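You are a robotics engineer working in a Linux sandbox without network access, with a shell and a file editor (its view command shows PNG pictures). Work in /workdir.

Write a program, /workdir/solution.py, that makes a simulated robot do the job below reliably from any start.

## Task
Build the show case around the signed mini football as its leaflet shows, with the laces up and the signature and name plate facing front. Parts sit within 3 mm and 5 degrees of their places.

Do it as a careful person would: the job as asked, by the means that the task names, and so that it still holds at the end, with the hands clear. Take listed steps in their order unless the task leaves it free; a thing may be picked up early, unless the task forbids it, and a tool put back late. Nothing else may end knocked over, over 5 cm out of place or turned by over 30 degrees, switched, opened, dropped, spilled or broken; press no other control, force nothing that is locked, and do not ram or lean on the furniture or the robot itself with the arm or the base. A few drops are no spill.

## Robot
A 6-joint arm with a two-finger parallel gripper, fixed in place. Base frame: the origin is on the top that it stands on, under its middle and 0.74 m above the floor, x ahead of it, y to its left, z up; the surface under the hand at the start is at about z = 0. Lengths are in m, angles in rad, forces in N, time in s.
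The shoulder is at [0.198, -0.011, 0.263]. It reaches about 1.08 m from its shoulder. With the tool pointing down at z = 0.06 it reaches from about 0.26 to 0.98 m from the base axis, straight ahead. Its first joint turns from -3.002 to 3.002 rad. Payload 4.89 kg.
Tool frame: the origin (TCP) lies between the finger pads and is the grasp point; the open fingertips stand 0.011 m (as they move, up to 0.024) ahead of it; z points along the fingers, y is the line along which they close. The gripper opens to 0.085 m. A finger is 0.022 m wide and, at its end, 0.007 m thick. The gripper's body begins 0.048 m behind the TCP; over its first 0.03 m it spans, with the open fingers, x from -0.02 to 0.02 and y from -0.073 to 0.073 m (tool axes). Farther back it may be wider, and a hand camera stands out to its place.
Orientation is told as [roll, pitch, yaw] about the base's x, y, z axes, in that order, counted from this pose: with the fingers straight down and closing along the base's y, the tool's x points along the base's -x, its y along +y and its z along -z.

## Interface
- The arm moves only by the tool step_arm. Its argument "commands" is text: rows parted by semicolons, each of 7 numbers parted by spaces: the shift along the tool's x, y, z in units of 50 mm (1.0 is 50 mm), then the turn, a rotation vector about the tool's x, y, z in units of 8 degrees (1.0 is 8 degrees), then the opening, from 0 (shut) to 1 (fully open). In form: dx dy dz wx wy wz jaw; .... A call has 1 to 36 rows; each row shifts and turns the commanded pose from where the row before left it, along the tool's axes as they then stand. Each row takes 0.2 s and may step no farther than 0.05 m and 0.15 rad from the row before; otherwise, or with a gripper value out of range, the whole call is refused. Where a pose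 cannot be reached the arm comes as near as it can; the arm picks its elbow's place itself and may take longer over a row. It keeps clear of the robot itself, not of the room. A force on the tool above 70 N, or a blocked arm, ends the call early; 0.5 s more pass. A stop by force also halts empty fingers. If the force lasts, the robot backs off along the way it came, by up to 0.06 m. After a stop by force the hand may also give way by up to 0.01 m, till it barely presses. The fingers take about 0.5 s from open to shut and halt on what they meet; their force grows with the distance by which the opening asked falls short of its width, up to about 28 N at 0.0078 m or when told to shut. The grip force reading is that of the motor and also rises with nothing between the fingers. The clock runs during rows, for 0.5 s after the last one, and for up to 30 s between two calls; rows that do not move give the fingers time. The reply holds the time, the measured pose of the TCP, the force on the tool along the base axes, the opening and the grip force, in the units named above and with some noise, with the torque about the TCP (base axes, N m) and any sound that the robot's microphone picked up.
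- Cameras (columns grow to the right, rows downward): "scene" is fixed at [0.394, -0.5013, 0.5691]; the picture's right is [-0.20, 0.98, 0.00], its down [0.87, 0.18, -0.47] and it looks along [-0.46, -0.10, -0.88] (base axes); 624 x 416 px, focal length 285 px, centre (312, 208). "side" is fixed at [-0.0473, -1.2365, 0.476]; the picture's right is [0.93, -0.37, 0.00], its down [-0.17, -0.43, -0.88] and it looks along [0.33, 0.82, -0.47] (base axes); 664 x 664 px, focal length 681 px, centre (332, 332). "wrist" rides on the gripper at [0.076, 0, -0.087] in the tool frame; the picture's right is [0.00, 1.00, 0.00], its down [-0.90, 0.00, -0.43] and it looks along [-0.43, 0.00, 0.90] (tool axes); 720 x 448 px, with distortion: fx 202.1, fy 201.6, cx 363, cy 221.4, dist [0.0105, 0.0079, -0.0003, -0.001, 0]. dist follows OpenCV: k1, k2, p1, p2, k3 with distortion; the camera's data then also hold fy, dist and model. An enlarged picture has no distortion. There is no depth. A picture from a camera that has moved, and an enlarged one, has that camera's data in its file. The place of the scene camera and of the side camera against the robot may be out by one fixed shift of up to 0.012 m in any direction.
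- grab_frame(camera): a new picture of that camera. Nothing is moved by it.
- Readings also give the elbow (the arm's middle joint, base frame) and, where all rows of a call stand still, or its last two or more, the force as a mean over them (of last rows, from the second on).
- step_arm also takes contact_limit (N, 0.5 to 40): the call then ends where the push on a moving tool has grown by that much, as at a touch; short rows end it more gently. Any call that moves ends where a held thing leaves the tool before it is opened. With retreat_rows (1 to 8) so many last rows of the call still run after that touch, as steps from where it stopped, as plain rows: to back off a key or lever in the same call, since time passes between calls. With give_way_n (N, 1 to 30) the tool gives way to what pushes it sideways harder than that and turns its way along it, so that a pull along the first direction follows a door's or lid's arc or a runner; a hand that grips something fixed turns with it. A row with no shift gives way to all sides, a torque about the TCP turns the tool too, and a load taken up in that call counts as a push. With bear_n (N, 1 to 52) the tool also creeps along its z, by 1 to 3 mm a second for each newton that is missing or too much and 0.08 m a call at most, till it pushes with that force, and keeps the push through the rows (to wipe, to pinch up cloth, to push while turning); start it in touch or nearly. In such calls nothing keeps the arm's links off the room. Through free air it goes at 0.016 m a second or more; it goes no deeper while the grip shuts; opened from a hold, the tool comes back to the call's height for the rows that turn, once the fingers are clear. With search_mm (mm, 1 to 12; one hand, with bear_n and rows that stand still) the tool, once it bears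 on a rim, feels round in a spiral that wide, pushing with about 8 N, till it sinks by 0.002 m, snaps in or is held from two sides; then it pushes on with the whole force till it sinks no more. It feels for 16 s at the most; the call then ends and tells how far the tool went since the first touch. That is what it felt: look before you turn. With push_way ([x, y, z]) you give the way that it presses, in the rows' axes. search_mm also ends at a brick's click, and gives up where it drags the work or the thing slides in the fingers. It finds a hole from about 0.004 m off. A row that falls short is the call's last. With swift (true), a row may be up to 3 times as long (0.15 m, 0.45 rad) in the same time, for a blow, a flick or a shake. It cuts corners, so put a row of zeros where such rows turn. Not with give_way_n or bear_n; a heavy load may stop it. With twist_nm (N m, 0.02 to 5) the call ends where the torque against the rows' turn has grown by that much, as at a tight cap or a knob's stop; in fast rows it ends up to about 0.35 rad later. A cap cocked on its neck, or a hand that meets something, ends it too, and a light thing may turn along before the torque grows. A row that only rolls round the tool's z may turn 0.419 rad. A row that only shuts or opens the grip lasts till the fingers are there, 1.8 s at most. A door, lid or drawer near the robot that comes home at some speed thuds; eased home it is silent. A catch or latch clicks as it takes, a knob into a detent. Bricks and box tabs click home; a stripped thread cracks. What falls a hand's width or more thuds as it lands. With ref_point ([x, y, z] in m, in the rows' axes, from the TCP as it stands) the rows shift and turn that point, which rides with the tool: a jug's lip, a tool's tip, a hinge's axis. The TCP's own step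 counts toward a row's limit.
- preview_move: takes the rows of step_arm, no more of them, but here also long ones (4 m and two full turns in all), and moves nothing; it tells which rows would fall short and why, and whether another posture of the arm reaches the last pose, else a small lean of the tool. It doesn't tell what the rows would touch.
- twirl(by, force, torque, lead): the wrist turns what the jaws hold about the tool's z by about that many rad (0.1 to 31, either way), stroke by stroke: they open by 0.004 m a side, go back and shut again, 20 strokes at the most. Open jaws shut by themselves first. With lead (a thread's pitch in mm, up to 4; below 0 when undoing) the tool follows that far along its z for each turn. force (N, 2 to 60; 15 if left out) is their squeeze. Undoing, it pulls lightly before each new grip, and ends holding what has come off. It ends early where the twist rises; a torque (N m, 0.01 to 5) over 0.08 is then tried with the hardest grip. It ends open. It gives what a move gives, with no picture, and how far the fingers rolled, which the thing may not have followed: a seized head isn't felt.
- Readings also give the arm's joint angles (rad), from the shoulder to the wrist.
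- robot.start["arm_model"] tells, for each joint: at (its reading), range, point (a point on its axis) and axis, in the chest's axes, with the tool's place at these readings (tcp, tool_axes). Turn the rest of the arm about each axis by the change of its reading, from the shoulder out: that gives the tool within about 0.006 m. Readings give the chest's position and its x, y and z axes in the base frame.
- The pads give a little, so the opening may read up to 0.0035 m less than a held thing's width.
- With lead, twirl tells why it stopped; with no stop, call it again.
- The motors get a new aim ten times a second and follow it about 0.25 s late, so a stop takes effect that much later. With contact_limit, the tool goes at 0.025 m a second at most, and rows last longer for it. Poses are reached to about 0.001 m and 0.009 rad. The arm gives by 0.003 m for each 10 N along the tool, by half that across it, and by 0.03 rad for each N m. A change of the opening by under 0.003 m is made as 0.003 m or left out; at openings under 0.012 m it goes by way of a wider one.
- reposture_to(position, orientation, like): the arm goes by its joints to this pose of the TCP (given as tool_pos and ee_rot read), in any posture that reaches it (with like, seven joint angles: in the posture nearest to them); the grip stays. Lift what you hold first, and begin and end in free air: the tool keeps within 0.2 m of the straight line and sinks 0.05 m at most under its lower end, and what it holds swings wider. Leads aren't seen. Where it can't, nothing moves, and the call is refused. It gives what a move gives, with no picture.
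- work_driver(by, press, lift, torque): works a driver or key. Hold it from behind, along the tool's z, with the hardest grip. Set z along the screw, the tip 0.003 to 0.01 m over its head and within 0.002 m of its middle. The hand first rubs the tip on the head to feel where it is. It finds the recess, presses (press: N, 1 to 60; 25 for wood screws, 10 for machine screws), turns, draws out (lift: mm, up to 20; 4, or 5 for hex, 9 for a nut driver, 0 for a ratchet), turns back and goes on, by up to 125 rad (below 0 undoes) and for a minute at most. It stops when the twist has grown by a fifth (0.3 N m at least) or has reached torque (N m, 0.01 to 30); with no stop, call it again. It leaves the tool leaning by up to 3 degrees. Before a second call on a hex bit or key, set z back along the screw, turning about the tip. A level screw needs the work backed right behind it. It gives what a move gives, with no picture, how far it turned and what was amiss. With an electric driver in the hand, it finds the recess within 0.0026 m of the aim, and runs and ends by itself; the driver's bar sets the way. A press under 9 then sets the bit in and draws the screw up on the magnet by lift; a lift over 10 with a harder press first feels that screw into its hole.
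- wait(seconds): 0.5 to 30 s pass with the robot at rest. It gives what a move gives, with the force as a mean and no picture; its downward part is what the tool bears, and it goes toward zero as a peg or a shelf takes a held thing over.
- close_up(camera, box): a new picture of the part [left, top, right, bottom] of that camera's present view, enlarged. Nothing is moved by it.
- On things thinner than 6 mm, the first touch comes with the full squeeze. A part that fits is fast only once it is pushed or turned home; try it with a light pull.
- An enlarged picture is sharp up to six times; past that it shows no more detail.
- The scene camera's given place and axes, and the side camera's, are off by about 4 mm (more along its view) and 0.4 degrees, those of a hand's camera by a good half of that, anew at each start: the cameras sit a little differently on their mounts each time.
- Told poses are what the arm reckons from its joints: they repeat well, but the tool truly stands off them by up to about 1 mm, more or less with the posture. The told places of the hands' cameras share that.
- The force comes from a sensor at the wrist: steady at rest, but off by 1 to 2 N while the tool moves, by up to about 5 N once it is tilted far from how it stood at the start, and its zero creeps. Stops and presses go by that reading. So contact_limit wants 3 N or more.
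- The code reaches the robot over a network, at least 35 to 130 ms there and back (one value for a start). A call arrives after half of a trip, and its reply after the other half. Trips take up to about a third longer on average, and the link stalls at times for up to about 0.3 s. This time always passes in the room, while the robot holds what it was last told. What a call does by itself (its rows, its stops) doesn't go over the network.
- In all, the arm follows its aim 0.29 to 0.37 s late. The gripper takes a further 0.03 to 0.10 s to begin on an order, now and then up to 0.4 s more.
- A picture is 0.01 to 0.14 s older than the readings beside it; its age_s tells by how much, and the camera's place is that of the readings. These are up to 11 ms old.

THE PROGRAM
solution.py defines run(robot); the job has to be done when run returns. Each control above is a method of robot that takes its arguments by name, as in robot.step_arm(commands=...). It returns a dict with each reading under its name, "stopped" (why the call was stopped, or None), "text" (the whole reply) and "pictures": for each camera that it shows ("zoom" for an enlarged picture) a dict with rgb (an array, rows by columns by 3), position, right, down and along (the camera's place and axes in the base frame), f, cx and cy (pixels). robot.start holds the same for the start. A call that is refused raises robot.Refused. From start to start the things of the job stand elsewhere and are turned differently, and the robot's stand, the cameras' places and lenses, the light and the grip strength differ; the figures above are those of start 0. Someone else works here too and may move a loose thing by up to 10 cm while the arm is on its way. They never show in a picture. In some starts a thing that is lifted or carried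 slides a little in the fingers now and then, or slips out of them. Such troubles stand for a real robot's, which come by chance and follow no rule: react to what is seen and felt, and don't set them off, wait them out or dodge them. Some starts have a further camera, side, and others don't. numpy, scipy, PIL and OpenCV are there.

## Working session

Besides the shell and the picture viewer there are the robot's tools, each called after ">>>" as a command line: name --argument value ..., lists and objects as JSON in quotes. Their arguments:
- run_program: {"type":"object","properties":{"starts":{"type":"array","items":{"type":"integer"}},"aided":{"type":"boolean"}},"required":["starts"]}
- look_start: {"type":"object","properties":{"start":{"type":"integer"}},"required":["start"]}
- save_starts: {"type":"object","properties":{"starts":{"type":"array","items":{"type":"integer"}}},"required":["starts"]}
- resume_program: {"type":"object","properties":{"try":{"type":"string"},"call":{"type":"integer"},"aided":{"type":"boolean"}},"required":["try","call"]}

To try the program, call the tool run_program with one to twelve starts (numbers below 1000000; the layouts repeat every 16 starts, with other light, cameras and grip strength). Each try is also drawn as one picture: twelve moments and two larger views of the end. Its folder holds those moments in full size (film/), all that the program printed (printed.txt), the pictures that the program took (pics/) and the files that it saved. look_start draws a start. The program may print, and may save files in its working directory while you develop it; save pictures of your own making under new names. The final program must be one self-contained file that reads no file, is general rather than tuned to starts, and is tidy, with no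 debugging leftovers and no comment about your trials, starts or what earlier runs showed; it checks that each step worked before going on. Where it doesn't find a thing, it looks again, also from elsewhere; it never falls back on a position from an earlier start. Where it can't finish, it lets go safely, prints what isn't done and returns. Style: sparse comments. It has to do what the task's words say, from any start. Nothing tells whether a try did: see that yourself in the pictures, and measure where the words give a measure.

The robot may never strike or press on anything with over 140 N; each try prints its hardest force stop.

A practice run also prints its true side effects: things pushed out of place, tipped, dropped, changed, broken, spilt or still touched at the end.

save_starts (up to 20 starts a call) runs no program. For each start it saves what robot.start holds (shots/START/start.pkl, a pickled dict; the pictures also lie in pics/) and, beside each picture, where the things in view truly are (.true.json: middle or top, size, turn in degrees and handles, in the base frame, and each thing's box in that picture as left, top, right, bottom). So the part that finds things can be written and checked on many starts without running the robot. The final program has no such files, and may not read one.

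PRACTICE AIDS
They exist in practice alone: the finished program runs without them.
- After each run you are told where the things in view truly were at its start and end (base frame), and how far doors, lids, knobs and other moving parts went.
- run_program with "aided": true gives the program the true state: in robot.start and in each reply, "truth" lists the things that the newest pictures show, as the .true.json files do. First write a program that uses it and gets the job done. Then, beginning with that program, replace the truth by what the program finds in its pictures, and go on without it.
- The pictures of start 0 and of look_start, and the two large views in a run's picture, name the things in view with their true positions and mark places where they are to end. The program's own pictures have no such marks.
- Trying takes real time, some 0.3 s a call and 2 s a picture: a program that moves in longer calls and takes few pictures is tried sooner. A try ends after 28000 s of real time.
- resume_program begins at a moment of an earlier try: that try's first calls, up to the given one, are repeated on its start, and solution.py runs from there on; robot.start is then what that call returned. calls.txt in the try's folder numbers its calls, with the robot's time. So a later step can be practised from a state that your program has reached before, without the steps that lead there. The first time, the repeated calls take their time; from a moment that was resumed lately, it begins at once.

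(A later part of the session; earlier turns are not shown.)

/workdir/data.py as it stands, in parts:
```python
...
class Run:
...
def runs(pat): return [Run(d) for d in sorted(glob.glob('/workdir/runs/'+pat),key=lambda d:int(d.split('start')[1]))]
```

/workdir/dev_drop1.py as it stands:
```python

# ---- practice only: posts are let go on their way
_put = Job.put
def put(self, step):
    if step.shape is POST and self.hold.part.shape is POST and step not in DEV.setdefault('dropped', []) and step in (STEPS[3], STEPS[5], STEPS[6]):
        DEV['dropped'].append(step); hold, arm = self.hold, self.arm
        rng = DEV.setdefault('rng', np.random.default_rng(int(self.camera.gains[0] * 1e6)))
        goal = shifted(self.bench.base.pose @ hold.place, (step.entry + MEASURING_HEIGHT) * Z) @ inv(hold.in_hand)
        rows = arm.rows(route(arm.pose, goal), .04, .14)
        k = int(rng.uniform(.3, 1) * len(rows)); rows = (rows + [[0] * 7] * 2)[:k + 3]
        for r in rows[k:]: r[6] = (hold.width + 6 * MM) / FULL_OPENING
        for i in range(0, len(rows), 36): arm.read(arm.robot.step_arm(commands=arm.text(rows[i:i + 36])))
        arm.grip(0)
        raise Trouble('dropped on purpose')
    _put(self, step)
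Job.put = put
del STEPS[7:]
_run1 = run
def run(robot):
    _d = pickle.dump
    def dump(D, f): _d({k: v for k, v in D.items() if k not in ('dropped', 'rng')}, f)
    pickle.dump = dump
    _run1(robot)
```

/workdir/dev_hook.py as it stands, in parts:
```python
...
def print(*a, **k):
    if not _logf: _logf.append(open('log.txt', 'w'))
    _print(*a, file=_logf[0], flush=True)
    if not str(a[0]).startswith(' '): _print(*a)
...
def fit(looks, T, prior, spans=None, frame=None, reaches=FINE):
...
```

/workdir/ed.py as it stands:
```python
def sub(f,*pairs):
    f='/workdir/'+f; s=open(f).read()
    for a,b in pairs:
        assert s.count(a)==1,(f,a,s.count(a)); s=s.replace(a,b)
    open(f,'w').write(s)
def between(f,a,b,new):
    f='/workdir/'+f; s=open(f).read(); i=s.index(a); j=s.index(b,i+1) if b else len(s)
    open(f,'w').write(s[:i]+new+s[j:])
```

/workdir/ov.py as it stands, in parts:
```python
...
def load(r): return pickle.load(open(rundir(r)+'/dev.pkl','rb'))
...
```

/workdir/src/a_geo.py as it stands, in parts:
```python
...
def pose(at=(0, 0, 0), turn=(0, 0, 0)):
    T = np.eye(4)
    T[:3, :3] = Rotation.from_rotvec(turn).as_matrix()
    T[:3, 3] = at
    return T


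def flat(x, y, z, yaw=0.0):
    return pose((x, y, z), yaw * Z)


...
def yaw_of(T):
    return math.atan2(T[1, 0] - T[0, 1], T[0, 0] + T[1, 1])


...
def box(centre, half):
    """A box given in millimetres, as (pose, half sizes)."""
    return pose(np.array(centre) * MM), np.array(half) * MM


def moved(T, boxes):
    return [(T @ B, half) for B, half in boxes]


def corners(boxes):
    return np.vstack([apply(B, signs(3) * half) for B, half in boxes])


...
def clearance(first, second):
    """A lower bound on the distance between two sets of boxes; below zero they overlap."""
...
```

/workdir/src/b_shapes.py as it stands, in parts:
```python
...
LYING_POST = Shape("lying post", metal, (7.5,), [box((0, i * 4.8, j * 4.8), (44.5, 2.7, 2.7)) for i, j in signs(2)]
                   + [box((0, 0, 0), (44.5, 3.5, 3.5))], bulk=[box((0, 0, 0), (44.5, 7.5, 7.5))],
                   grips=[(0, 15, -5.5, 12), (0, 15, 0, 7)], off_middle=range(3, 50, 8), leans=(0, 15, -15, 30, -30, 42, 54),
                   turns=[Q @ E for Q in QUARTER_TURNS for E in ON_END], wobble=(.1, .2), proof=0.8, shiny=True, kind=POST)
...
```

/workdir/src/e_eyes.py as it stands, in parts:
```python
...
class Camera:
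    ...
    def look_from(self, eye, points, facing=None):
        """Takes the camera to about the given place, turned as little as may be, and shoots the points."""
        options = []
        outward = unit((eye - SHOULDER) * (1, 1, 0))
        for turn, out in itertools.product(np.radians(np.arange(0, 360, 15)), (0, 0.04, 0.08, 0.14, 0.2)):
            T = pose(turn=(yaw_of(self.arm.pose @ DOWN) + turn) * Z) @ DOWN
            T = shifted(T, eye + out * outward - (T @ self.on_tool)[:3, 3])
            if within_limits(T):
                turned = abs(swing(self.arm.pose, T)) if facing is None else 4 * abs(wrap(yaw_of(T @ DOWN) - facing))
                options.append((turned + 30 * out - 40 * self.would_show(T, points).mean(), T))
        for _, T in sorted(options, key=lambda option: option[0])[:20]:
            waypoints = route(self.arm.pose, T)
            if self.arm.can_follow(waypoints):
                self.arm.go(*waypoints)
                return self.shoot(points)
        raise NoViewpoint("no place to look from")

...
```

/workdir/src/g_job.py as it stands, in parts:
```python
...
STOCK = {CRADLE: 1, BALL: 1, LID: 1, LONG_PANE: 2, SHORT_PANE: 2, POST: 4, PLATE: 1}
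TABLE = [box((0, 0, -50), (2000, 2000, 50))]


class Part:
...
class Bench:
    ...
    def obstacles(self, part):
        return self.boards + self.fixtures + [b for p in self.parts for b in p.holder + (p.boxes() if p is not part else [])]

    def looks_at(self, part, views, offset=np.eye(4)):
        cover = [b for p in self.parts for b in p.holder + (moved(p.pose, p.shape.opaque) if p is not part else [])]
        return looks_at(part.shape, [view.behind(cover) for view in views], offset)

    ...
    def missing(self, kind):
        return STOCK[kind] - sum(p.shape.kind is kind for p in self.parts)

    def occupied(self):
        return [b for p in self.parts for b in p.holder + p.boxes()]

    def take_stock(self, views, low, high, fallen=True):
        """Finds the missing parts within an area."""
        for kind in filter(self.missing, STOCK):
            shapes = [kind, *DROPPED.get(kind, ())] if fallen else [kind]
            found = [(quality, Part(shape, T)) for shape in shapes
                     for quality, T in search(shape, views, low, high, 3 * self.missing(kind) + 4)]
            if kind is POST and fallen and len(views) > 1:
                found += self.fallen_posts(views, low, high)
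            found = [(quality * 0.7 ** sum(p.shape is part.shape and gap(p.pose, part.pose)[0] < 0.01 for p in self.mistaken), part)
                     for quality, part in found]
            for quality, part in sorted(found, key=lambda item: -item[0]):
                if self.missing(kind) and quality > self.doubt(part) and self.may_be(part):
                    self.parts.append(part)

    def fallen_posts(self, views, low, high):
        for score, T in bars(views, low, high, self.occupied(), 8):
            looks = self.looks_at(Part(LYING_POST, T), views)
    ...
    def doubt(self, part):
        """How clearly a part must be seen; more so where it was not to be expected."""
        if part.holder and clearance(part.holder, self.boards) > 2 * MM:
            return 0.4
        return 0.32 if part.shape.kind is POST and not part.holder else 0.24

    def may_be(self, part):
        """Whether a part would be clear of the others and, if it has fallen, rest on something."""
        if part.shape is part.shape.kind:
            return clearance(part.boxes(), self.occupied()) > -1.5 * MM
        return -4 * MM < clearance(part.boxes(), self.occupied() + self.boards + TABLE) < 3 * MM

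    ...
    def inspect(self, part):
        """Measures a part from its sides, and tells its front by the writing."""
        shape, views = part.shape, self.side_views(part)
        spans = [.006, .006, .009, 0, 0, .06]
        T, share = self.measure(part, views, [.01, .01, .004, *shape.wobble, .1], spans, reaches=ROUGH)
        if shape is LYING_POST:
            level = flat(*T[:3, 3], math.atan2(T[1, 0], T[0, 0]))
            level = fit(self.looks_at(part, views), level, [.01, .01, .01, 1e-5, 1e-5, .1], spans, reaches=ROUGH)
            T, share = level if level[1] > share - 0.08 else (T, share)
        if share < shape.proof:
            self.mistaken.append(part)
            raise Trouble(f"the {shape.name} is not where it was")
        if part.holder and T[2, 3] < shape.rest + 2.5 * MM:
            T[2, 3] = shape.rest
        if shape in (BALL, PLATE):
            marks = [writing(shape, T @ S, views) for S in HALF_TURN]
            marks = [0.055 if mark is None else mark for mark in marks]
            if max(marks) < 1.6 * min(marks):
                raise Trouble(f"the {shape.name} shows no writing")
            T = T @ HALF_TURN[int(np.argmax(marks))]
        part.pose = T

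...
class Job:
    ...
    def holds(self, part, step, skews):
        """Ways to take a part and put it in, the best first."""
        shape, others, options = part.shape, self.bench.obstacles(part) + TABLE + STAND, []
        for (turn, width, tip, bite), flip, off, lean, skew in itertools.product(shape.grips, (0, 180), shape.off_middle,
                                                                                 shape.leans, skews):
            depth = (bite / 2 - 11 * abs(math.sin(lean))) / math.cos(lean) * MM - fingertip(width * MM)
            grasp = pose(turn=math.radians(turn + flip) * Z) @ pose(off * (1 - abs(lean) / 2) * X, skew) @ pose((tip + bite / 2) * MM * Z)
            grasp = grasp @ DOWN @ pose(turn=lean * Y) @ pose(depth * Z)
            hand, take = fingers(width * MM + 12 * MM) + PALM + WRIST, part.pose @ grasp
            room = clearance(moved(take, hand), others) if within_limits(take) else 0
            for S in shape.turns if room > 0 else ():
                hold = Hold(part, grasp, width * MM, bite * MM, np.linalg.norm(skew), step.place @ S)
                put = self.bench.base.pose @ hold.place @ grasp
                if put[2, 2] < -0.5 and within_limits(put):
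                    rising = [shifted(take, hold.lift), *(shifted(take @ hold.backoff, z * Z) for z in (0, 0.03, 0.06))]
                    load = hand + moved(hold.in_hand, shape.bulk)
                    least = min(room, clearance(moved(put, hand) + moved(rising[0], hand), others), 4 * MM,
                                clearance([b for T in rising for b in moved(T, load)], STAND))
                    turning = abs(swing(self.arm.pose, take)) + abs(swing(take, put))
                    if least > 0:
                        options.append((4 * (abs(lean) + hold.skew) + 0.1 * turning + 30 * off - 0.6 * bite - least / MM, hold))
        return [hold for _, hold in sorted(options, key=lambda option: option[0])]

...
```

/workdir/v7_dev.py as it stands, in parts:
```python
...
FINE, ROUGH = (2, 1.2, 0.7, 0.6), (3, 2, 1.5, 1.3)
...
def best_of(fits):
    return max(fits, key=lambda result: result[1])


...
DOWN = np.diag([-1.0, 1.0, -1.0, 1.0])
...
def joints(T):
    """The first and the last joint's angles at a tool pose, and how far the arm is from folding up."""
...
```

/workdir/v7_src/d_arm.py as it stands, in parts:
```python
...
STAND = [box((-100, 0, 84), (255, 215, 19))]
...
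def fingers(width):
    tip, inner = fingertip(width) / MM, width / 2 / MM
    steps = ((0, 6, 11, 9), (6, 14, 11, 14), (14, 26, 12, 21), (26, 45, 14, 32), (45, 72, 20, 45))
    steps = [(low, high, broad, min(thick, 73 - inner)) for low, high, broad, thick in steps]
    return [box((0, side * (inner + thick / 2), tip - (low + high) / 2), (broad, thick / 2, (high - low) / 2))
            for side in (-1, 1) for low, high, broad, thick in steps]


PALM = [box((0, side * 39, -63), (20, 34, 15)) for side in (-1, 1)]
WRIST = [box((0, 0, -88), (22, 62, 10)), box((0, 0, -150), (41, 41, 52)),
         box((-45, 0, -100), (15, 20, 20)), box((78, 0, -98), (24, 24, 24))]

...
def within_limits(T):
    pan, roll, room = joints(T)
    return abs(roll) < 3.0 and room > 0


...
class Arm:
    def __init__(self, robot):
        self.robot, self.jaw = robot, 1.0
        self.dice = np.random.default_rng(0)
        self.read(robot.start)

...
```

```bash
cd /workdir && ./rl 040_start63 200 | grep -B3 "STOP" | head -14; echo; ./rl 040_start64 150 | tail -32; python3 - <<'E'
import json,glob,math
out=set()
for f in glob.glob('/workdir/shots/*/pics/*.true.json'):
    T=json.load(open(f)); T=T if isinstance(T,list) else T.get('things',[])
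    L=[t for t in T if t['name']=='leaflet']; B=[t for t in T if 'board' in t['name']]
    if L and len(B)==2: out.add((int(f.split('/')[3])%16,*L[0]['centre'][:2],L[0]['yaw'],max(b['centre'][0] for b in B)))
print(sorted(out))
E
```

```text
fit84 c342 inspect lying post 0.98 -> [349.3 -442.9 30. ] [-0. -0. -98.6] ERR [-1.7 0.1 -0. ] yaw 109.0 tilt 90
fit85 c345 pick_up lying post 0.91 -> [349.7 -442.7 29.4] [-0.5 0. -98.7] ERR [-1.3 0.3 -0.6] yaw 109.0 tilt 90
grip c347 0.0 -> 14.8 28.2 [0.5 0.9 1.2] tool [356.4 -399.1 51. ] [0.6 30.1 81.7]
STOP 350 stopped in row 18: the arm was blocked (hand on something outside); the commanded pose is now the measured one [0.0, 0.0, 1.9] [0.3777, -0.4078, 0.1648]
--
fit87 c413 inspect lying post 0.99 -> [348.7 -440.5 30. ] [0. -0. 81.3] ERR [-1.3 0.5 0. ] yaw 154.0 tilt 90
fit88 c416 pick_up lying post 0.94 -> [349.1 -440. 30. ] [0.5 0.1 81.1] ERR [-0.9 1. -0. ] yaw 154.0 tilt 90
grip c418 0.0 -> 14.8 27.9 [1.4 0.8 0.6] tool [355.7 -397. 50.8] [0.2 30.1 81.4]
STOP 421 stopped in row 18: the arm was blocked (hand on something outside); the commanded pose is now the measured one [0.1, 0.1, 2.0] [0.3775, -0.4063, 0.1648]
--
fit90 c483 inspect lying post 1.00 -> [348. -438. 29.9] [0. 0. 81.2] ERR [-1. -0. -0.1] yaw 129.0 tilt 90
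fit91 c486 pick_up lying post 0.92 -> [348.6 -437.3 29.7] [0.1 0.1 81.1] ERR [-0.4 0.7 -0.3] yaw 129.0 tilt 90
grip c488 0.0 -> 14.8 27.8 [1.3 0.6 0.9] tool [355.1 -400.3 51.4] [0. 30.2 81. ]
STOP 491 stopped in row 18: the arm was blocked; the commanded pose is now the measured one [-0.3, 0.3, 1.8] [0.3798, -0.4093, 0.1522]

fit66 c451 check post 0.39 -> [171.1 -574.1 56. ] [-0.5 0.4 -90.6]
fit67 c457 check post 0.24 -> [170.3 -572.9 51.3] [-0.4 -0. -89.2]
stock c466 at [170. -572.] [('lying post*', '[235.8 -595.3 31.7] [-21.2 -15.5 53.8]', 3), ('post*', '[196.5 -590.6 43. ] [-0.5 23.3 89. ]', 1)] posts
grip c477 0.0 -> 14.7 35.9 [-0.1 -0.2 -0.3] tool [196.8 -575.4 78.5] [-0.3 -23.5 -90.2]
fit79 c505 check post 0.99 -> [169. -573.1 52.4] [-0. 0.5 -90.9] ERR [1. -0.1 -0.6] yaw -91.0 tilt 0
fit80 c511 inspect lying post 0.80 -> [236.7 -595.2 27.8] [-24.1 -15.4 53.6] ERR [0.7 -0.2 -1.2] yaw -33.0 tilt 75
fit81 c511 inspect lying post 0.68 -> [239.2 -596.1 24.1] [-0. -0. 52.8] ERR [3.2 -1.1 -4.9] yaw -33.0 tilt 75
!!: no way to put the lying post in from where it was
stock c542 at [237. -595.] [('lying post*', '[237.6 -596.3 29.7] [-12.1 -15.5 53.7]', 2)] posts 
fit82 c548 inspect lying post 0.70 -> [236.1 -594.5 26.6] [-12.1 -15.5 53.7] ERR [0.1 0.5 -2.4] yaw -33.0 tilt 75
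fit83 c548 inspect lying post 0.64 -> [238.6 -596.1 22.9] [-0. -0. 52.4] ERR [2.6 -1.1 -6.1] yaw -33.0 tilt 75
!!: the lying post is not where it was
stock c557 at [238. -596.] [('lying post*', '[236.3 -595.6 29. ] [4.3 -15.6 53.7]', 1)] posts 
fit84 c563 inspect lying post 0.98 -> [236.3 -594.9 29.8] [10. -15.5 53.7] ERR [0.3 0.1 0.8] yaw -33.0 tilt 75
fit85 c563 inspect lying post 0.62 -> [236.4 -594.7 28. ] [-0. -0. 52.3] ERR [0.4 0.3 -1. ] yaw -33.0 tilt 75
fit86 c569 pick_up lying post 0.90 -> [236.4 -594.8 29.3] [10.5 -15.5 53.7] ERR [0.4 0.2 0.3] yaw -33.0 tilt 75
grip c571 0.0 -> 15.1 36.0 [-0.5 -0.9 0.1] tool [239.5 -594.1 51.2] [5.6 -2.6 70.7]
!!: no way to put the lying post in from where it was
stock c624 at [261. -324.] [('lying post*', '[257.4 -326.1 14.9] [-2.1 -0.7 15.2]', 2)] posts 
fit87 c630 inspect lying post 1.00 -> [258.2 -326.3 16.3] [-7.2 -0. 15.2] ERR [1.2 -0.3 -0.7] yaw -75.0 tilt 90
fit88 c630 inspect lying post 0.91 -> [258. -325.5 16.1] [-0. -0. 15.2] ERR [1. 0.5 -0.9] yaw -75.0 tilt 90
fit89 c636 pick_up lying post 0.96 -> [259.7 -326.4 15.7] [-7.1 -0.1 15.2] ERR [2.7 -0.4 -1.3] yaw -75.0 tilt 90
grip c638 0.0 -> 15.1 35.9 [-0.4 -0.6 0.3] tool [261.9 -324.1 40. ] [-6.8 0. 15.2]
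!!: no way to put the lying post in from where it was
stock c693 at [261. -324.] [('lying post*', '[258.4 -323.5 14.8] [-6.2 -0.5 0. ]', 2)] posts 
fit90 c699 inspect lying post 0.99 -> [258.7 -324. 16.5] [-7.1 0. -0.1] ERR [0.7 -1. -0.5] yaw -90.0 tilt 90
fit91 c699 inspect lying post 0.95 -> [258.7 -323.1 16.5] [0. -0. -0.1] ERR [0.7 -0.1 -0.5] yaw -90.0 tilt 90
fit92 c703 pick_up lying post 0.66 -> [259.3 -323.1 16.5] [-0. 0. 0.3] ERR [1.3 -0.1 -0.5] yaw -90.0 tilt 90
grip c705 0.0 -> 15.1 36.1 [1.4 -0.7 0.2] tool [273.1 -322.7 37.5] [-0. 29.9 0.4]
fit98 c735 check post 0.93 -> [259.7 -574.8 52.3] [0. 0.2 -90.7] ERR [0.7 0.2 -0.7] yaw 90.0 tilt 0
the show case is built
mount [-1.6 -1.7 5.3] [-0. -0.2 -0.3] gains [1.08 1.09 1.14] calls 736
[(1, 0.574, -0.451, -90.0, 0.284), (2, 0.56, -0.486, -90.0, 0.279), (3, 0.547, -0.432, -99.0, 0.278), (9, 0.573, -0.447, -90.0, 0.279), (10, 0.565, -0.476, -95.0, 0.293), (13, 0.544, -0.462, -96.0, 0.279), (14, 0.542, -0.399, -91.0, 0.275)]
```

```bash
cd /workdir && cat > /tmp/e7.py <<'E'
import sys; sys.path.insert(0,'/workdir')
from ed import *
between('src/g_job.py','''        spans = [.006, .006, .009, 0, 0, .06]''','''        if share < shape.proof:
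            self.mistaken''','''        starts = [(part.pose, shape.wobble)]
        if shape is LYING_POST:
            starts = [(flat(*part.pose[:3, 3], yaw_of(part.pose)), (1e-5, 1e-5))]
            starts += [(part.pose @ pose(turn=roll * X), shape.wobble) for roll in (0, 0.4, -0.4)]
        fits = [fit(self.looks_at(part, views), T, [.01, .01, .004, *wobble, .1], [.006, .006, .009, 0, 0, .06], reaches=ROUGH)
                for T, wobble in starts]
        T, share = fits[0] if fits[0][1] > 0.85 else best_of(fits)
''')
sub('src/g_job.py',
 ('''                if self.missing(kind) and quality > self.doubt(part) and self.may_be(part):
                    self.parts.append(part)
''','''                if self.missing(kind) and quality > self.doubt(part) and self.may_be(part):
                    self.parts.append(part)
        behind = corners(self.boards + self.occupied())[:, 0].max() + 0.02
        self.arm.keep_out = moved(pose(behind * X, LEAFLET_LEAN * Y), LEAFLET)
'''),
 ('TABLE = [box((0, 0, -50), (2000, 2000, 50))]\n','TABLE = [box((0, 0, -50), (2000, 2000, 50))]\nLEAFLET, LEAFLET_LEAN = [box((100, 0, 150), (100, 2000, 150))], math.radians(25)\n'),
 ('''        shape, others, options = part.shape, self.bench.obstacles(part) + TABLE + STAND, []
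''','''        shape, others, options = part.shape, self.bench.obstacles(part) + TABLE + STAND + self.arm.keep_out, []
'''))
sub('src/d_arm.py',
 ('''WRIST = [box((0, 0, -88), (22, 62, 10)), box((0, 0, -150), (41, 41, 52)),
''','''WRIST = [box((0, 0, -88), (22, 62, 10)), box((0, 0, -150), (41, 41, 52)), box((0, 0, -255), (58, 58, 55)),
'''),
 ('self.robot, self.jaw = robot, 1.0','self.robot, self.jaw, self.keep_out = robot, 1.0, []'))
sub('src/e_eyes.py',('            if within_limits(T):','            if within_limits(T) and clearance(moved(T, fingers(self.arm.width)), self.arm.keep_out) > 0:'))
E
python3 /tmp/e7.py; python3 - <<'E'
import sys; sys.path.insert(0,'/workdir')
from dv import *
T=flat(.1,.2,.03,.7)@pose(turn=.27*Y)@pose(turn=.4*X); print(yaw_of(T),math.atan2(T[1,0],T[0,0]))
E
./mk.sh dev_hook.py dev_drop1.py
```

```text
0.6449472620939318 0.7
1529 solution.py
```

>>> run_program --starts '[63,66,67,68]' --aided true

```text
start 63: the program ran to its end; ended at 824 s after 584 calls; force stops 0; side effects: none; picture: runs/041_start63/film.png
truly, at the start (base frame, m): show case base middle [0.312, -0.459, 0.011], turned 81.0 degrees; ball cradle middle [0.18, -0.347, 0.012], turned -65.0 degrees; signed mini football middle [0.342, -0.274, 0.035], turned -95.0 degrees; grooved post middle [0.225, -0.735, 0.054], turned -90.0 degrees; grooved post middle [0.225, -0.797, 0.054], turned -90.0 degrees; grooved post middle [0.325, -0.735, 0.054], turned -90.0 degrees; grooved post middle [0.325, -0.797, 0.054], turned -90.0 degrees; long clear pane middle [0.364, -0.633, 0.046], turned -90.0 degrees; short clear pane middle [0.19, -0.633, 0.046], turned -90.0 degrees; short clear pane middle [0.306, -0.633, 0.046], turned -90.0 degrees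; long clear pane middle [0.248, -0.633, 0.046], turned -90.0 degrees; show case lid middle [0.229, -0.137, 0.025], turned -95.0 degrees; name plate middle [0.351, -0.139, 0.022], turned -95.0 degrees; leaflet middle [0.564, -0.387, 0.133], turned -86.0 degrees; football board middle [0.277, -0.193, 0.009], turned -95.0 degrees; yellow towel middle [0.404, 0.075, 0.023], its own corners [[0.306, 0.028, 0.003], [0.431, 0.057, 0.003], [0.474, 0.161, 0.003], [0.266, 0.085, 0.003]], 26% lying open
truly, at the end (base frame, m): show case base middle [0.312, -0.459, 0.011], turned 81.0 degrees; ball cradle middle [0.302, -0.457, 0.025], turned -99.0 degrees; signed mini football middle [0.303, -0.457, 0.054], turned 81.0 degrees; grooved post middle [0.249, -0.512, 0.053], turned -99.0 degrees; grooved post middle [0.225, -0.797, 0.054], turned -90.0 degrees; grooved post middle [0.338, -0.526, 0.053], turned 81.0 degrees; grooved post middle [0.338, -0.615, 0.017], turned 78.0 degrees; long clear pane middle [0.364, -0.633, 0.046], turned -90.0 degrees; short clear pane middle [0.19, -0.633, 0.046], turned -90.0 degrees; short clear pane middle [0.306, -0.633, 0.046], turned -90.0 degrees; long clear pane middle [0.248, -0.633, 0.046], turned -90.0 degrees; show case lid middle [0.229, -0.137, 0.025], turned -95.0 degrees; name plate middle [0.372, -0.468, 0.027], turned 81.0 degrees; pane board middle [0.275, -0.695, 0.012], turned -90.0 degrees; leaflet middle [0.564, -0.387, 0.133], turned -86.0 degrees; red t-shirt middle [0.403, -0.991, 0.032], its own corners (two of the hem, then the upper outer ends) [[0.324, -0.995, 0.001], [0.397, -0.987, 0.001], [0.453, -1.089, 0.001], [0.349, -0.914, 0.001]], the middle of its top edge [0.487, -1.013, 0.005], 20% lying open
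trying again: dropped on purpose
trying again: no way to put the lying post in from where it was
trying again: dropped on purpose
trying again: no way to put the lying post in from where it was
trying again: no way to put the lying post in from where it was
trying again: no way to put the lying post in from where it was
trying again: no way to put the lying post in from where it was
trying again: no way to put the lying post in from where it was
trying again: no way to put the lying post in from where it was
trying again: no way to put the lying post in from where it was
stopped: the post failed too often; not built in: post, post

start 66: the program ran to its end; ended at 1176 s after 997 calls; force stops 0; side effects: none; picture: runs/041_start66/film.png
truly, at the start (base frame, m): show case base middle [0.301, -0.5, 0.011], turned 75.0 degrees; ball cradle middle [0.217, -0.35, 0.017], turned -106.0 degrees; signed mini football middle [0.359, -0.312, 0.035], turned -84.0 degrees; grooved post middle [0.225, -0.785, 0.054], turned -90.0 degrees; grooved post middle [0.225, -0.847, 0.054], turned -90.0 degrees; grooved post middle [0.325, -0.785, 0.054], turned -90.0 degrees; grooved post middle [0.325, -0.847, 0.054], turned -90.0 degrees; long clear pane middle [0.364, -0.683, 0.046], turned -90.0 degrees; short clear pane middle [0.19, -0.683, 0.046], turned -90.0 degrees; short clear pane middle [0.306, -0.683, 0.046], turned -90.0 degrees; long clear pane middle [0.248, -0.683, 0.046], turned -90.0 degrees; show case lid middle [0.222, -0.199, 0.025], turned -84.0 degrees; name plate middle [0.342, -0.178, 0.022], turned -84.0 degrees; leaflet middle [0.56, -0.486, 0.133], turned -90.0 degrees; football board middle [0.279, -0.245, 0.009], turned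 -84.0 degrees; pane board middle [0.275, -0.745, 0.012], turned -90.0 degrees
truly, at the end (base frame, m): show case base middle [0.301, -0.5, 0.011], turned 75.0 degrees; ball cradle middle [0.292, -0.497, 0.025], turned -105.0 degrees; signed mini football middle [0.292, -0.498, 0.054], turned 75.0 degrees; grooved post middle [0.232, -0.545, 0.053], turned -105.0 degrees; grooved post middle [0.265, -0.425, 0.053], turned -15.0 degrees; grooved post middle [0.319, -0.569, 0.053], turned 165.0 degrees; grooved post middle [0.351, -0.449, 0.053], turned -15.0 degrees; long clear pane middle [0.364, -0.683, 0.046], turned -90.0 degrees; short clear pane middle [0.19, -0.683, 0.046], turned -90.0 degrees; short clear pane middle [0.306, -0.683, 0.046], turned -90.0 degrees; long clear pane middle [0.248, -0.683, 0.046], turned -90.0 degrees; show case lid middle [0.222, -0.199, 0.025], turned -84.0 degrees; name plate middle [0.359, -0.515, 0.027], turned 75.0 degrees; football board middle [0.279, -0.245, 0.009], turned -84.0 degrees; leaflet middle [0.56, -0.486, 0.133], turned -90.0 degrees; pane board middle [0.275, -0.745, 0.012], turned -90.0 degrees
trying again: dropped on purpose
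trying again: no way to put the lying post in from where it was
trying again: dropped on purpose
trying again: the post does not go in
trying again: dropped on purpose
trying again: no way to put the lying post in from where it was
the show case is built

start 67: the program ran to its end; ended at 3272 s after 2704 calls; force stops 1, the hardest at 70 N; side effects: none; picture: runs/041_start67/film.png
truly, at the start (base frame, m): show case base middle [0.309, -0.408, 0.011], turned 166.0 degrees; ball cradle middle [0.225, -0.257, 0.017], turned -85.0 degrees; signed mini football middle [0.356, -0.23, 0.035], turned -85.0 degrees; grooved post middle [0.225, -0.685, 0.054], turned -90.0 degrees; grooved post middle [0.225, -0.747, 0.054], turned -90.0 degrees; grooved post middle [0.325, -0.685, 0.054], turned -90.0 degrees; grooved post middle [0.325, -0.747, 0.054], turned -90.0 degrees; long clear pane middle [0.364, -0.583, 0.046], turned -90.0 degrees; short clear pane middle [0.19, -0.583, 0.046], turned -90.0 degrees; short clear pane middle [0.306, -0.583, 0.046], turned -90.0 degrees; long clear pane middle [0.248, -0.583, 0.046], turned -90.0 degrees; show case lid middle [0.222, -0.113, 0.025], turned -85.0 degrees; name plate middle [0.343, -0.095, 0.022], turned -85.0 degrees; pane board middle [0.275, -0.645, 0.012], turned -90.0 degrees
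truly, at the end (base frame, m): show case base middle [0.309, -0.408, 0.011], turned 166.0 degrees; ball cradle middle [0.307, -0.418, 0.025], turned -14.0 degrees; signed mini football middle [0.307, -0.418, 0.054], turned 166.0 degrees; grooved post middle [0.356, -0.476, 0.053], turned -105.0 degrees; grooved post middle [0.225, -0.747, 0.054], turned -90.0 degrees; grooved post middle [0.378, -0.39, 0.053], turned -104.0 degrees; grooved post middle [0.247, -0.233, 0.017], turned -86.0 degrees; long clear pane middle [0.364, -0.583, 0.046], turned -90.0 degrees; short clear pane middle [0.19, -0.583, 0.046], turned -90.0 degrees; short clear pane middle [0.302, -0.583, 0.046], turned -90.0 degrees; long clear pane middle [0.245, -0.583, 0.046], turned -90.0 degrees; show case lid middle [0.222, -0.113, 0.025], turned -85.0 degrees; name plate middle [0.323, -0.351, 0.027], turned 166.0 degrees; leaflet middle [0.547, -0.432, 0.133], turned -99.0 degrees; football board middle [0.278, -0.161, 0.009], turned -85.0 degrees; pane board middle [0.275, -0.645, 0.012], turned -90.0 degrees
trying again: dropped on purpose
trying again: no way to put the lying post in from where it was
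trying again: dropped on purpose
trying again: no way to put the lying post in from where it was
trying again: the lying post does not go in
trying again: the arm did not get there (stopped in row 6: the held thing left the tool; the commanded pose is now the measured one)
trying again: no way to put the lying post in from where it was
trying again: the lying post does not go in
trying again: the lying post does not go in
trying again: the lying post does not go in
stopped: the post failed too often; not built in: post, post

start 68: the program ran to its end; ended at 907 s after 772 calls; force stops 0; side effects: none; picture: runs/041_start68/film.png
truly, at the start (base frame, m): show case base middle [0.233, -0.518, 0.011], turned -90.0 degrees; ball cradle middle [0.088, -0.641, 0.008], turned 32.0 degrees; signed mini football middle [0.378, -0.329, 0.035], turned -79.0 degrees; grooved post middle [0.225, -0.785, 0.054], turned -90.0 degrees; grooved post middle [0.225, -0.847, 0.054], turned -90.0 degrees; grooved post middle [0.325, -0.785, 0.054], turned -90.0 degrees; grooved post middle [0.325, -0.847, 0.054], turned -90.0 degrees; long clear pane middle [0.364, -0.683, 0.046], turned -90.0 degrees; short clear pane middle [0.19, -0.683, 0.046], turned -90.0 degrees; short clear pane middle [0.306, -0.683, 0.046], turned -90.0 degrees; long clear pane middle [0.248, -0.683, 0.046], turned -90.0 degrees; show case lid middle [0.233, -0.227, 0.025], turned -79.0 degrees; name plate middle [0.351, -0.197, 0.022], turned -79.0 degrees; pane board middle [0.275, -0.745, 0.012], turned -90.0 degrees
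truly, at the end (base frame, m): show case base middle [0.233, -0.518, 0.011], turned -90.0 degrees; ball cradle middle [0.243, -0.519, 0.025], turned 90.0 degrees; signed mini football middle [0.243, -0.519, 0.054], turned -90.0 degrees; grooved post middle [0.199, -0.456, 0.053], turned -90.0 degrees; grooved post middle [0.199, -0.58, 0.053], turned 90.0 degrees; grooved post middle [0.288, -0.456, 0.053], turned -90.0 degrees; grooved post middle [0.289, -0.581, 0.053], turned 90.0 degrees; long clear pane middle [0.363, -0.683, 0.046], turned -90.0 degrees; short clear pane middle [0.189, -0.683, 0.046], turned -90.0 degrees; short clear pane middle [0.305, -0.683, 0.046], turned -90.0 degrees; long clear pane middle [0.243, -0.683, 0.046], turned -90.0 degrees; show case lid middle [0.233, -0.227, 0.025], turned -79.0 degrees; name plate middle [0.173, -0.519, 0.027], turned -90.0 degrees; pane board middle [0.275, -0.745, 0.012], turned -90.0 degrees; leaflet middle [0.571, -0.513, 0.133], turned -90.0 degrees; football board middle [0.293, -0.269, 0.009], turned -79.0 degrees
trying again: dropped on purpose
trying again: dropped on purpose
trying again: dropped on purpose
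trying again: no way to put the lying post in from where it was
trying again: no way to put the lying post in from where it was
trying again: the lying post is not where it was
the show case is built
```

```bash
cd /workdir; ./rl 041_start67 175 | grep -v "inspect lying post 0\.[0-8]" | head -50; ./lg 041_start67 170 | grep "^ feel" | sed -n '28,40p' | sed 's/\[(.*), (/[(/'
```

```text
!!: dropped on purpose
stock c184 at [366. -463.] [('lying post*', '[307.6 -517.1 15.8] [-5.3 0.7 148.5]', 2)] posts 
fit42 c190 inspect lying post 0.98 -> [308. -517.6 17.1] [0. -0. 148.5] ERR [-0. 0.4 0.1] yaw -71.0 tilt 90
fit43 c190 inspect lying post 0.98 -> [308. -517.6 17.1] [-0. -0. 148.5] ERR [-0. 0.4 0.1] yaw -71.0 tilt 90
fit45 c190 inspect lying post 0.93 -> [308.8 -516.4 18.4] [-27.6 0.1 148.5] ERR [0.8 1.6 1.4] yaw -71.0 tilt 90
fit46 c194 pick_up lying post 0.76 -> [308.6 -517.2 16.8] [0. -0.1 148.5] ERR [0.6 0.8 -0.2] yaw -71.0 tilt 90
grip c196 0.0 -> 14.9 25.6 [0.5 0.4 0.8] tool [299.6 -511.9 36.1] [0.3 -0.1 148.7]
!!: no way to put the lying post in from where it was
stock c252 at [248. -233.] [('lying post*', '[248.8 -232.5 15.9] [-6.5 -0.3 4.2]', 2)] posts 
fit47 c258 inspect lying post 0.99 -> [249.3 -231.8 17.3] [0. 0. 4.2] ERR [-0.7 1.2 0.3] yaw -23.0 tilt 90
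fit48 c258 inspect lying post 0.96 -> [249.3 -231.9 17.3] [-0.4 0.1 4.2] ERR [-0.7 1.1 0.3] yaw -23.0 tilt 90
fit50 c258 inspect lying post 0.98 -> [249.4 -233.2 18.6] [-26.9 -0.1 4. ] ERR [-0.6 -0.2 1.6] yaw -23.0 tilt 90
fit51 c261 pick_up lying post 0.73 -> [250. -232.5 17.1] [0. 0. 4.2] ERR [-0. 0.5 0.1] yaw -23.0 tilt 90
grip c263 0.0 -> 15.2 25.9 [-0.6 0.7 0.4] tool [294.8 -229.6 38.2] [0.2 30. 4.3]
fit57 c296 check post 0.94 -> [376.5 -391.8 53. ] [0. 0. 165.6] ERR [-1.5 -1.8 0. ] yaw -104.0 tilt 180
fit58 c302 check post 0.92 -> [377.5 -388.8 53.3] [-0.5 -0.1 166.4] ERR [-0.5 1.2 0.3] yaw -104.0 tilt 180
grip c317 0.0 -> 15.2 25.8 [0.1 -0.3 0.3] tool [224.8 -684. 90.4] [0. 0. -179.2]
fit87 c364 check post 0.96 -> [355.1 -475.9 52.7] [0.1 -0.2 165.4] ERR [-0.9 0.1 -0.3] yaw -105.0 tilt 0
grip c373 0.0 -> 2.8 20.7 [0.1 -1. 1.1] tool [323.5 -349.3 49.6] [0.3 0.1 165.9]
grip c393 0.0 -> 15.2 25.6 [0.3 0.1 0.6] tool [324.7 -747. 90.2] [0.1 -0.3 -178.7]
grip c396 0.0 -> 0.0 19.3 [1.1 0.2 0.8] tool [255. -358.8 209.1] [0. 0.1 165.8]
!!: dropped on purpose
fit96 c400 check post 0.28 -> [257.7 -358.7 51.1] [-0.4 -0.5 165.6]
fit97 c406 check post 0.27 -> [257.6 -358.5 52.6] [-0. -0.2 165.9]
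stock c415 at [255. -359.] [('lying post*', '[282.2 -531.1 17.2] [-0.5 0.3 86.8]', 1)] posts 
fit98 c421 inspect lying post 0.94 -> [282.1 -530.8 16.9] [-0. -0. 86.8] ERR [-0.9 0.2 -0.1] yaw 177.0 tilt 90
fit99 c421 inspect lying post 0.94 -> [282.2 -530.8 16.9] [-0.3 -0.2 86.8] ERR [-0.8 0.2 -0.1] yaw 177.0 tilt 90
fit102 c440 pick_up lying post 0.95 -> [282.9 -530.7 16.6] [0. -0.1 86.8] ERR [-0.1 0.3 -0.4] yaw 177.0 tilt 90
grip c442 0.0 -> 15.2 25.9 [0.3 -0.1 0.5] tool [284.6 -503.2 35.2] [0. 0. 87.]
!!: no way to put the lying post in from where it was
stock c496 at [248. -233.] [('lying post*', '[246.9 -232.5 15.1] [-6.6 -0.5 4.3]', 2)] posts 
fit103 c502 inspect lying post 0.98 -> [247.1 -232. 17.2] [-0. 0. 4.4] ERR [-0.9 1. 0.2] yaw 94.0 tilt 90
fit104 c502 inspect lying post 0.98 -> [247.2 -232.7 17.3] [-6.8 0.1 4.4] ERR [-0.8 0.3 0.3] yaw 94.0 tilt 90
fit106 c502 inspect lying post 0.98 -> [247.3 -233.3 18.4] [-26.8 -0.1 4.2] ERR [-0.7 -0.3 1.4] yaw 94.0 tilt 90
fit107 c520 pick_up lying post 0.59 -> [247.5 -232.4 15.9] [0. -0. 4.4] ERR [-0.5 0.6 -1.1] yaw 94.0 tilt 90
grip c522 0.0 -> 14.9 25.7 [-0.2 0.7 0.8] tool [268. -231.1 36.7] [0.3 42.1 4.8]
!!: the lying post does not go in
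stock c1007 at [248. -233.] [('lying post*', '[246.7 -232.5 15.9] [-6.8 -0.5 4.6]', 2)] posts 
fit178 c1013 inspect lying post 0.97 -> [247.2 -231.8 16.8] [-0. 0. 4.6] ERR [-0.8 1.2 -0.2] yaw 95.0 tilt 90
fit179 c1013 inspect lying post 0.98 -> [247.2 -232.6 16.9] [-7.1 0.1 4.5] ERR [-0.8 0.4 -0.1] yaw 95.0 tilt 90
fit181 c1013 inspect lying post 0.99 -> [247.2 -233.1 18.1] [-26.7 -0.1 4.4] ERR [-0.8 -0.1 1.1] yaw 95.0 tilt 90
fit182 c1031 pick_up lying post 0.63 -> [247.3 -232.5 15.8] [0. -0. 4.6] ERR [-0.7 0.5 -1.2] yaw 95.0 tilt 90
grip c1033 0.0 -> 14.9 25.7 [-0.7 1.3 0. ] tool [266.8 -230.9 36.3] [0. 41.9 4.6]
STOP 1273 stopped in row 6: the held thing left the tool; the commanded pose is now the measured one [1.7, -2.0, -1.6] [0.2631, -0.3389, 0.1242]
!!: the arm did not get there (stopped in row 6: the held thing left the tool; the commanded pose is now the measured one)
fit233 c1277 check post 0.46 -> [257.7 -356.9 49.1] [-0.1 0.1 165.6]
fit234 c1283 check post 0.46 -> [257.8 -355. 55.2] [0.2 1. 166. ]
stock c1292 at [258. -359.] [('lying post*', '[268.1 -314.7 27. ] [0. 15. 74.9]', 1)] posts 
fit236 c1298 inspect lying post 0.98 -> [268. -314.7 28.8] [-0.5 15.1 74.9] ERR [-1. 0.3 0.8] yaw -15.0 tilt 75
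fit239 c1317 pick_up lying post 0.98 -> [268.6 -314.2 28.5] [-0.5 15.1 74.9] ERR [-0.4 0.8 0.5] yaw -15.0 tilt 75
 feel c813 to 71.8 -> False went 0.0 [(1.6, -1.6, -1.4)] rel [23.6 1.6 -1.1] [-0. -0.1 -0.1]
 feel c856 to 81.8 -> False went -0.1 [(1.9, -1.6, -1.8)] rel [23. -0.6 -1.1] [0. -0.1 -0.1]
 feel c883 to 71.7 -> False went 0.0 [(1.8, -1.8, -1.4)] rel [23. -0.6 -1.1] [0. -0.1 -0.1]
 feel c926 to 81.9 -> False went 0.0 [(1.5, -2.1, -1.9)] rel [23. -0.3 3.1] [-0. 0.1 -0.1]
 feel c953 to 71.7 -> False went 0.0 [(1.6, -1.8, -1.5)] rel [23. -0.3 3.1] [-0. 0.1 -0.1]
 feel c995 to 35.9 -> True went 48.6 [(0.1, 0.8, 2.4)] rel [-31.7 -39.3 119.4] [90.2 -18.7 90.3]
 feel c1052 to 83.6 -> True went 8.4 [(0.8, -2.3, 1.7)] rel [13.2 0. -0.1] [-0.2 -0.1 0.1]
 feel c1070 to 83.5 -> False went 9.8 [(1.2, -0.9, -1.7)] rel [11.2 0.1 -0. ] [-0.1 -0. 0.1]
 feel c1084 to 71.8 -> False went 2.5 [(1.7, -1.1, -1.3)] rel [8.7 -0.2 0.1] [-0.1 -0. 0.1]
 feel c1098 to 83.3 -> False went 9.8 [(1.4, -1.4, -1.5)] rel [11.2 -0.2 -0.3] [-0.1 -0.3 -0.2]
 feel c1112 to 71.5 -> False went 0.0 [(1.6, -1.6, -1.6)] rel [11.2 -0.2 -0.3] [-0.2 -0.3 -0.2]
 feel c1137 to 82.8 -> False went 8.2 [(1.8, -2.9, -1.7)] rel [12.7 -0.1 0.7] [0.2 -0. 0.2]
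 feel c1152 to 71.8 -> False went 0.0 [(1.8, -3.0, -1.5)] rel [12.7 -0.1 0.7] [0.2 -0. 0.2]
```

```bash
cd /workdir && grep "STOP" runs/041_start67/log.txt | cut -c1-210; python3 - <<'E'
from data import *
r=Run('041_start67')
for c,k,x in r.D['log']:
    if c in (525,526,1052,1070,1083,1084,1085,1086,1098,1099,1100,1111,1112,1113):
        T=pose(x['tool_pos'],Rotation.from_euler('xyz',x['ee_rot']).as_rotvec())@DOWN
        print(c,k['commands'][:40],np.round(np.array(x['tool_pos'])*1e3,1),np.round(np.degrees(x['ee_rot'])),x['ft_force'],x['joint angles'],np.round(joints(T),2))
E
sed -n '1099,1101p' runs/041_start67/calls.txt | cut -c1-300; ./rl 041_start63 175 | grep -v "inspect lying post 0\.[0-8]" | tail -8
```

```text
  STOP 1273 stopped in row 6: the held thing left the tool; the commanded pose is now the measured one [1.7, -2.0, -1.6] [0.2631, -0.3389, 0.1242]
  STOP 1363 stopped in row 1: the force on the tool passed its limit at 70 N (the readings are from after the stop); the commanded pose is now the measured one [0.4, -0.6, -0.2] [0.2519, -0.2322, 0.0368]
1052 0.01974 0.00000 0.01692 0.00000 -0.00000 [ 262.9 -337.8   84.8] [  -0.  -50. -104.] [0.8, -2.3, 1.7] [-1.04, 0.838, 0.0, 2.641, 4.175, 2.136, 0.569] [-1.04  0.57  0.05]
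1070 0.01989 0.00003 0.01675 0.00000 0.00000  [ 263.  -337.9   82.6] [  -0.  -50. -104.] [1.2, -0.9, -1.7] [-1.038, 0.853, 0.0, 2.637, 4.191, 2.142, 0.569] [-1.04  0.57  0.05]
1083 0.01989 0.00003 0.01675 0.00000 0.00000  [ 262.8 -337.7   80.1] [  -0.  -50. -104.] [1.4, -0.6, -1.5] [-1.038, 0.864, 0.0, 2.634, 4.198, 2.142, 0.569] [-1.04  0.57  0.05]
1084 0.01989 0.00003 0.01675 0.00000 0.00000  [ 262.8 -337.7   80.1] [  -0.  -50. -104.] [1.7, -1.1, -1.3] [-1.038, 0.864, 0.0, 2.634, 4.198, 2.142, 0.569] [-1.04  0.57  0.05]
1086 -0.11543 -0.00019 -0.09719 0.00000 0.000 [ 263.5 -337.6  124.5] [  -0.  -50. -104.] [1.4, -0.6, -2.3] [-1.037, 0.648, 0.0, 2.674, 4.019, 2.142, 0.571] [-1.03  0.57  0.04]
1098 0.02004 -0.00010 0.01657 -0.00000 -0.000 [ 262.5 -337.8   82.4] [   0.  -50. -105.] [1.4, -1.4, -1.5] [-1.038, 0.869, 0.0, 2.635, 4.217, 2.143, 0.565] [-1.03  0.57  0.05]
1099 0.02006 -0.00010 0.01655 0.00000 -0.0000 [ 262.5 -337.8   82.4] [   0.  -50. -105.] [1.1, -1.2, -1.3] [-1.038, 0.869, 0.0, 2.635, 4.215, 2.143, 0.565] [-1.03  0.57  0.05]
1100 0.02004 -0.00008 0.01657 0.00000 0.00000 [ 262.5 -337.8   82.4] [   0.  -50. -105.] [1.2, -1.6, -1.4] [-1.038, 0.869, 0.0, 2.635, 4.215, 2.143, 0.565] [-1.03  0.57  0.05]
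1111 0.02004 -0.00008 0.01657 -0.00000 -0.000 [ 262.5 -337.8   82.4] [   0.  -51. -105.] [1.3, -1.7, -1.5] [-1.038, 0.869, 0.0, 2.635, 4.217, 2.143, 0.565] [-1.03  0.57  0.05]
1112 0.02007 -0.00008 0.01653 0.00000 -0.0000 [ 262.5 -337.8   82.4] [   0.  -51. -105.] [1.6, -1.6, -1.6] [-1.038, 0.869, 0.0, 2.635, 4.217, 2.143, 0.565] [-1.03  0.57  0.05]
1099 1418.0 s step_arm
1100 1419.0 s step_arm
1101 1420.0 s step_arm
!!: no way to put the lying post in from where it was
stock c528 at [340. -615.] [('lying post*', '[337.3 -614.7 16. ] [-4.4 0.7 86.7]', 1)] posts 
!!: no way to put the lying post in from where it was
stock c554 at [340. -615.] [('lying post*', '[337.4 -614.6 15.9] [-4.4 0.5 86.7]', 1)] posts 
!!: no way to put the lying post in from where it was
stock c581 at [340. -615.] [('lying post*', '[337.4 -614.7 15.9] [-4.6 0.6 86.7]', 1)] posts 
stopped: the post failed too often; not built in: post, post
mount [1.2 1. -3.5] [-0. 0. -0.2] gains [0.83 0.86 0.96] calls 582
```

```bash
cd /workdir && grep "TEXT" runs/041_start67/log.txt | sed 's/TEXT [0-9]*//' | cut -c1-200 | sed 's/[0-9.]\+/N/g' | sort | uniq -c | sort -rn | head; grep "PREVIEW" runs/041_start67/log.txt | sed -n '20,24p' | cut -c1-330; python3 - <<'E'
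import pickle
s=pickle.load(open('/workdir/shots/0/start.pkl','rb'))
m=s['arm_model']
print(m if not isinstance(m,dict) else {k:(v if k!='joints' else [(j['at'],j['range']) for j in v]) for k,v in m.items()})
from data import *
for pat in ('041_start67','040_start6[2-5]','041_start6[368]','039*'):
  for r in runs(pat):
    L=r.D['log']; out=[]
    for (c0,k0,x0),(c,k,x) in zip(L,L[1:]):
        if ';' not in k['commands'] and abs(float(k['commands'].split()[2]))>.005 and math.dist(x0['tool_pos'],x['tool_pos'])<1e-4 : out.append(tuple(np.round(x['joint angles'],2)[[1,3,4,5,6]]))
    print(r.name,len(out),sorted(set(out))[::max(1,len(set(out))//4)], 'max j4',max(x['joint angles'][4] for c,k,x in L))
E
```

```text
   1163    stops so far: N, the hardest at N N
     25    out of reach, approached as far as the arm can: row N (row N: the arm would meet the robot's body; short by N m and N rad)
      1    stopped in row N: the held thing left the tool; the commanded pose is now the measured one
      1    stopped in row N: the force on the tool passed its limit at N N (the readings are from after the stop); the commanded pose is now the measured one
      1    heard: thud
  PREVIEW 504 would fall short: row 14 (row 14: the arm would meet the robot's body; short by 0.057 m and 0.0 rad; another posture of the arm reaches the last pose)
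  PREVIEW 505 would fall short: row 11, 12 (row 11: the arm would meet the robot's body; short by 0.023 m and 0.279 rad; no clear posture reaches the last pose from here; it does with the tool turned by [0.122, 0.506, 0.0] rad about the base axes)
  PREVIEW 506 would fall short: row 15, 16 (row 15: the arm would meet the robot's body; short by 0.023 m and 0.297 rad; no clear posture reaches the last pose from here; it does with the tool turned by [0.087, -0.401, 0.314] rad about the base axes)
  PREVIEW 507 would fall short: row 14 (row 14: the arm would meet the robot's body; short by 0.05 m and 0.0 rad; another posture of the arm reaches the last pose)
  PREVIEW 508 would fall short: row 11, 12 (row 11: the arm would meet the robot's body; short by 0.024 m and 0.279 rad; no clear posture reaches the last pose from here; it does with the tool turned by [0.122, 0.506, 0.0] rad about the base axes)
{'at': [-1.65161, 0.29182, 0.0, 1.68494, 1.97624, 1.57115, -1.65178], 'range': [[-2.96706, 2.96706], [-1.65806, 1.95477], [0.0, 0.0], [0.03491, 2.86234], [-1.15192, 4.76475], [-2.96706, 2.96706], [-3.05433, 3.05433]], 'point': [[0.06, 0.0, 0.0], [0.1976, -0.0111, 0.0], [0.1976, -0.0111, 0.0], [0.0571, -0.1225, 0.4071], [0.0281, -0.4814, 0.2522], [0.1547, -0.4917, 0.2522], [0.1466, -0.5913, 0.1522]], 'axis': [[0.0, 0.0, 1.0], [0.9967, -0.0806, 0.0], [0.0, 0.0, 0.0], [0.9967, -0.0806, 0.0], [-0.9967, 0.0806, 0.0], [0.0806, 0.9967, 0.0006], [-0.0003, 0.0007, -1.0]], 'slides': [False, False, False, False, False, False, False], 'tcp': [0.1465, -0.5912, 0.0101], 'tool_axes': [[-1.0, -0.0002, 0.0003], [-0.0002, 1.0, 0.0007], [-0.0003, 0.0007, -1.0]]}
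041_start67 848 [(np.float64(0.43), np.float64(2.21), np.float64(2.64), np.float64(1.58), np.float64(-1.07)), (np.float64(0.87), np.float64(2.62), np.float64(4.24), np.float64(2.18), np.float64(0.56)), (np.float64(0.87), np.float64(2.63), np.float64(4.23), np.float64(2.17), np.float64(0.56)), (np.float64(0.87), np.float64(2.64), np.float64(4.22), np.float64(2.15), np.float64(0.57)), (np.float64(0.88), np.float64(2.63), np.float64(4.26), np.float64(2.18), np.float64(0.56))] max j4 4.269
040_start62 2 [(np.float64(0.34), np.float64(2.25), np.float64(2.58), np.float64(1.56), np.float64(-1.48)), (np.float64(0.59), np.float64(1.97), np.float64(2.51), np.float64(1.79), np.float64(-1.29))] max j4 2.918
040_start63 0 [] max j4 3.428
040_start64 1 [(np.float64(0.33), np.float64(2.26), np.float64(2.59), np.float64(1.57), np.float64(-1.62))] max j4 3.138
040_start65 2 [(np.float64(0.41), np.float64(2.24), np.float64(2.65), np.float64(1.57), np.float64(-0.2)), (np.float64(0.44), np.float64(2.06), np.float64(2.51), np.float64(1.57), np.float64(1.31))] max j4 3.002
041_start63 0 [] max j4 3.735
041_start66 5 [(np.float64(0.51), np.float64(1.95), np.float64(2.46), np.float64(1.56), np.float64(-1.24)), (np.float64(0.52), np.float64(2.02), np.float64(2.55), np.float64(1.57), np.float64(-2.7)), (np.float64(0.57), np.float64(2.03), np.float64(2.6), np.float64(1.56), np.float64(2.02)), (np.float64(0.63), np.float64(1.89), np.float64(2.52), np.float64(1.57), np.float64(0.56)), (np.float64(1.09), np.float64(0.8), np.float64(1.9), np.float64(1.52), np.float64(-1.56))] max j4 4.021
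041_start68 4 [(np.float64(0.35), np.float64(2.22), np.float64(2.58), np.float64(1.57), np.float64(1.58)), (np.float64(0.41), np.float64(2.12), np.float64(2.53), np.float64(1.57), np.float64(1.77)), (np.float64(0.53), np.float64(2.08), np.float64(2.62), np.float64(1.57), np.float64(-0.05)), (np.float64(0.57), np.float64(2.02), np.float64(2.6), np.float64(1.57), np.float64(-1.48))] max j4 3.463
039_start60 1 [(np.float64(0.44), np.float64(2.08), np.float64(2.51), np.float64(1.57), np.float64(-1.83))] max j4 3.283
```

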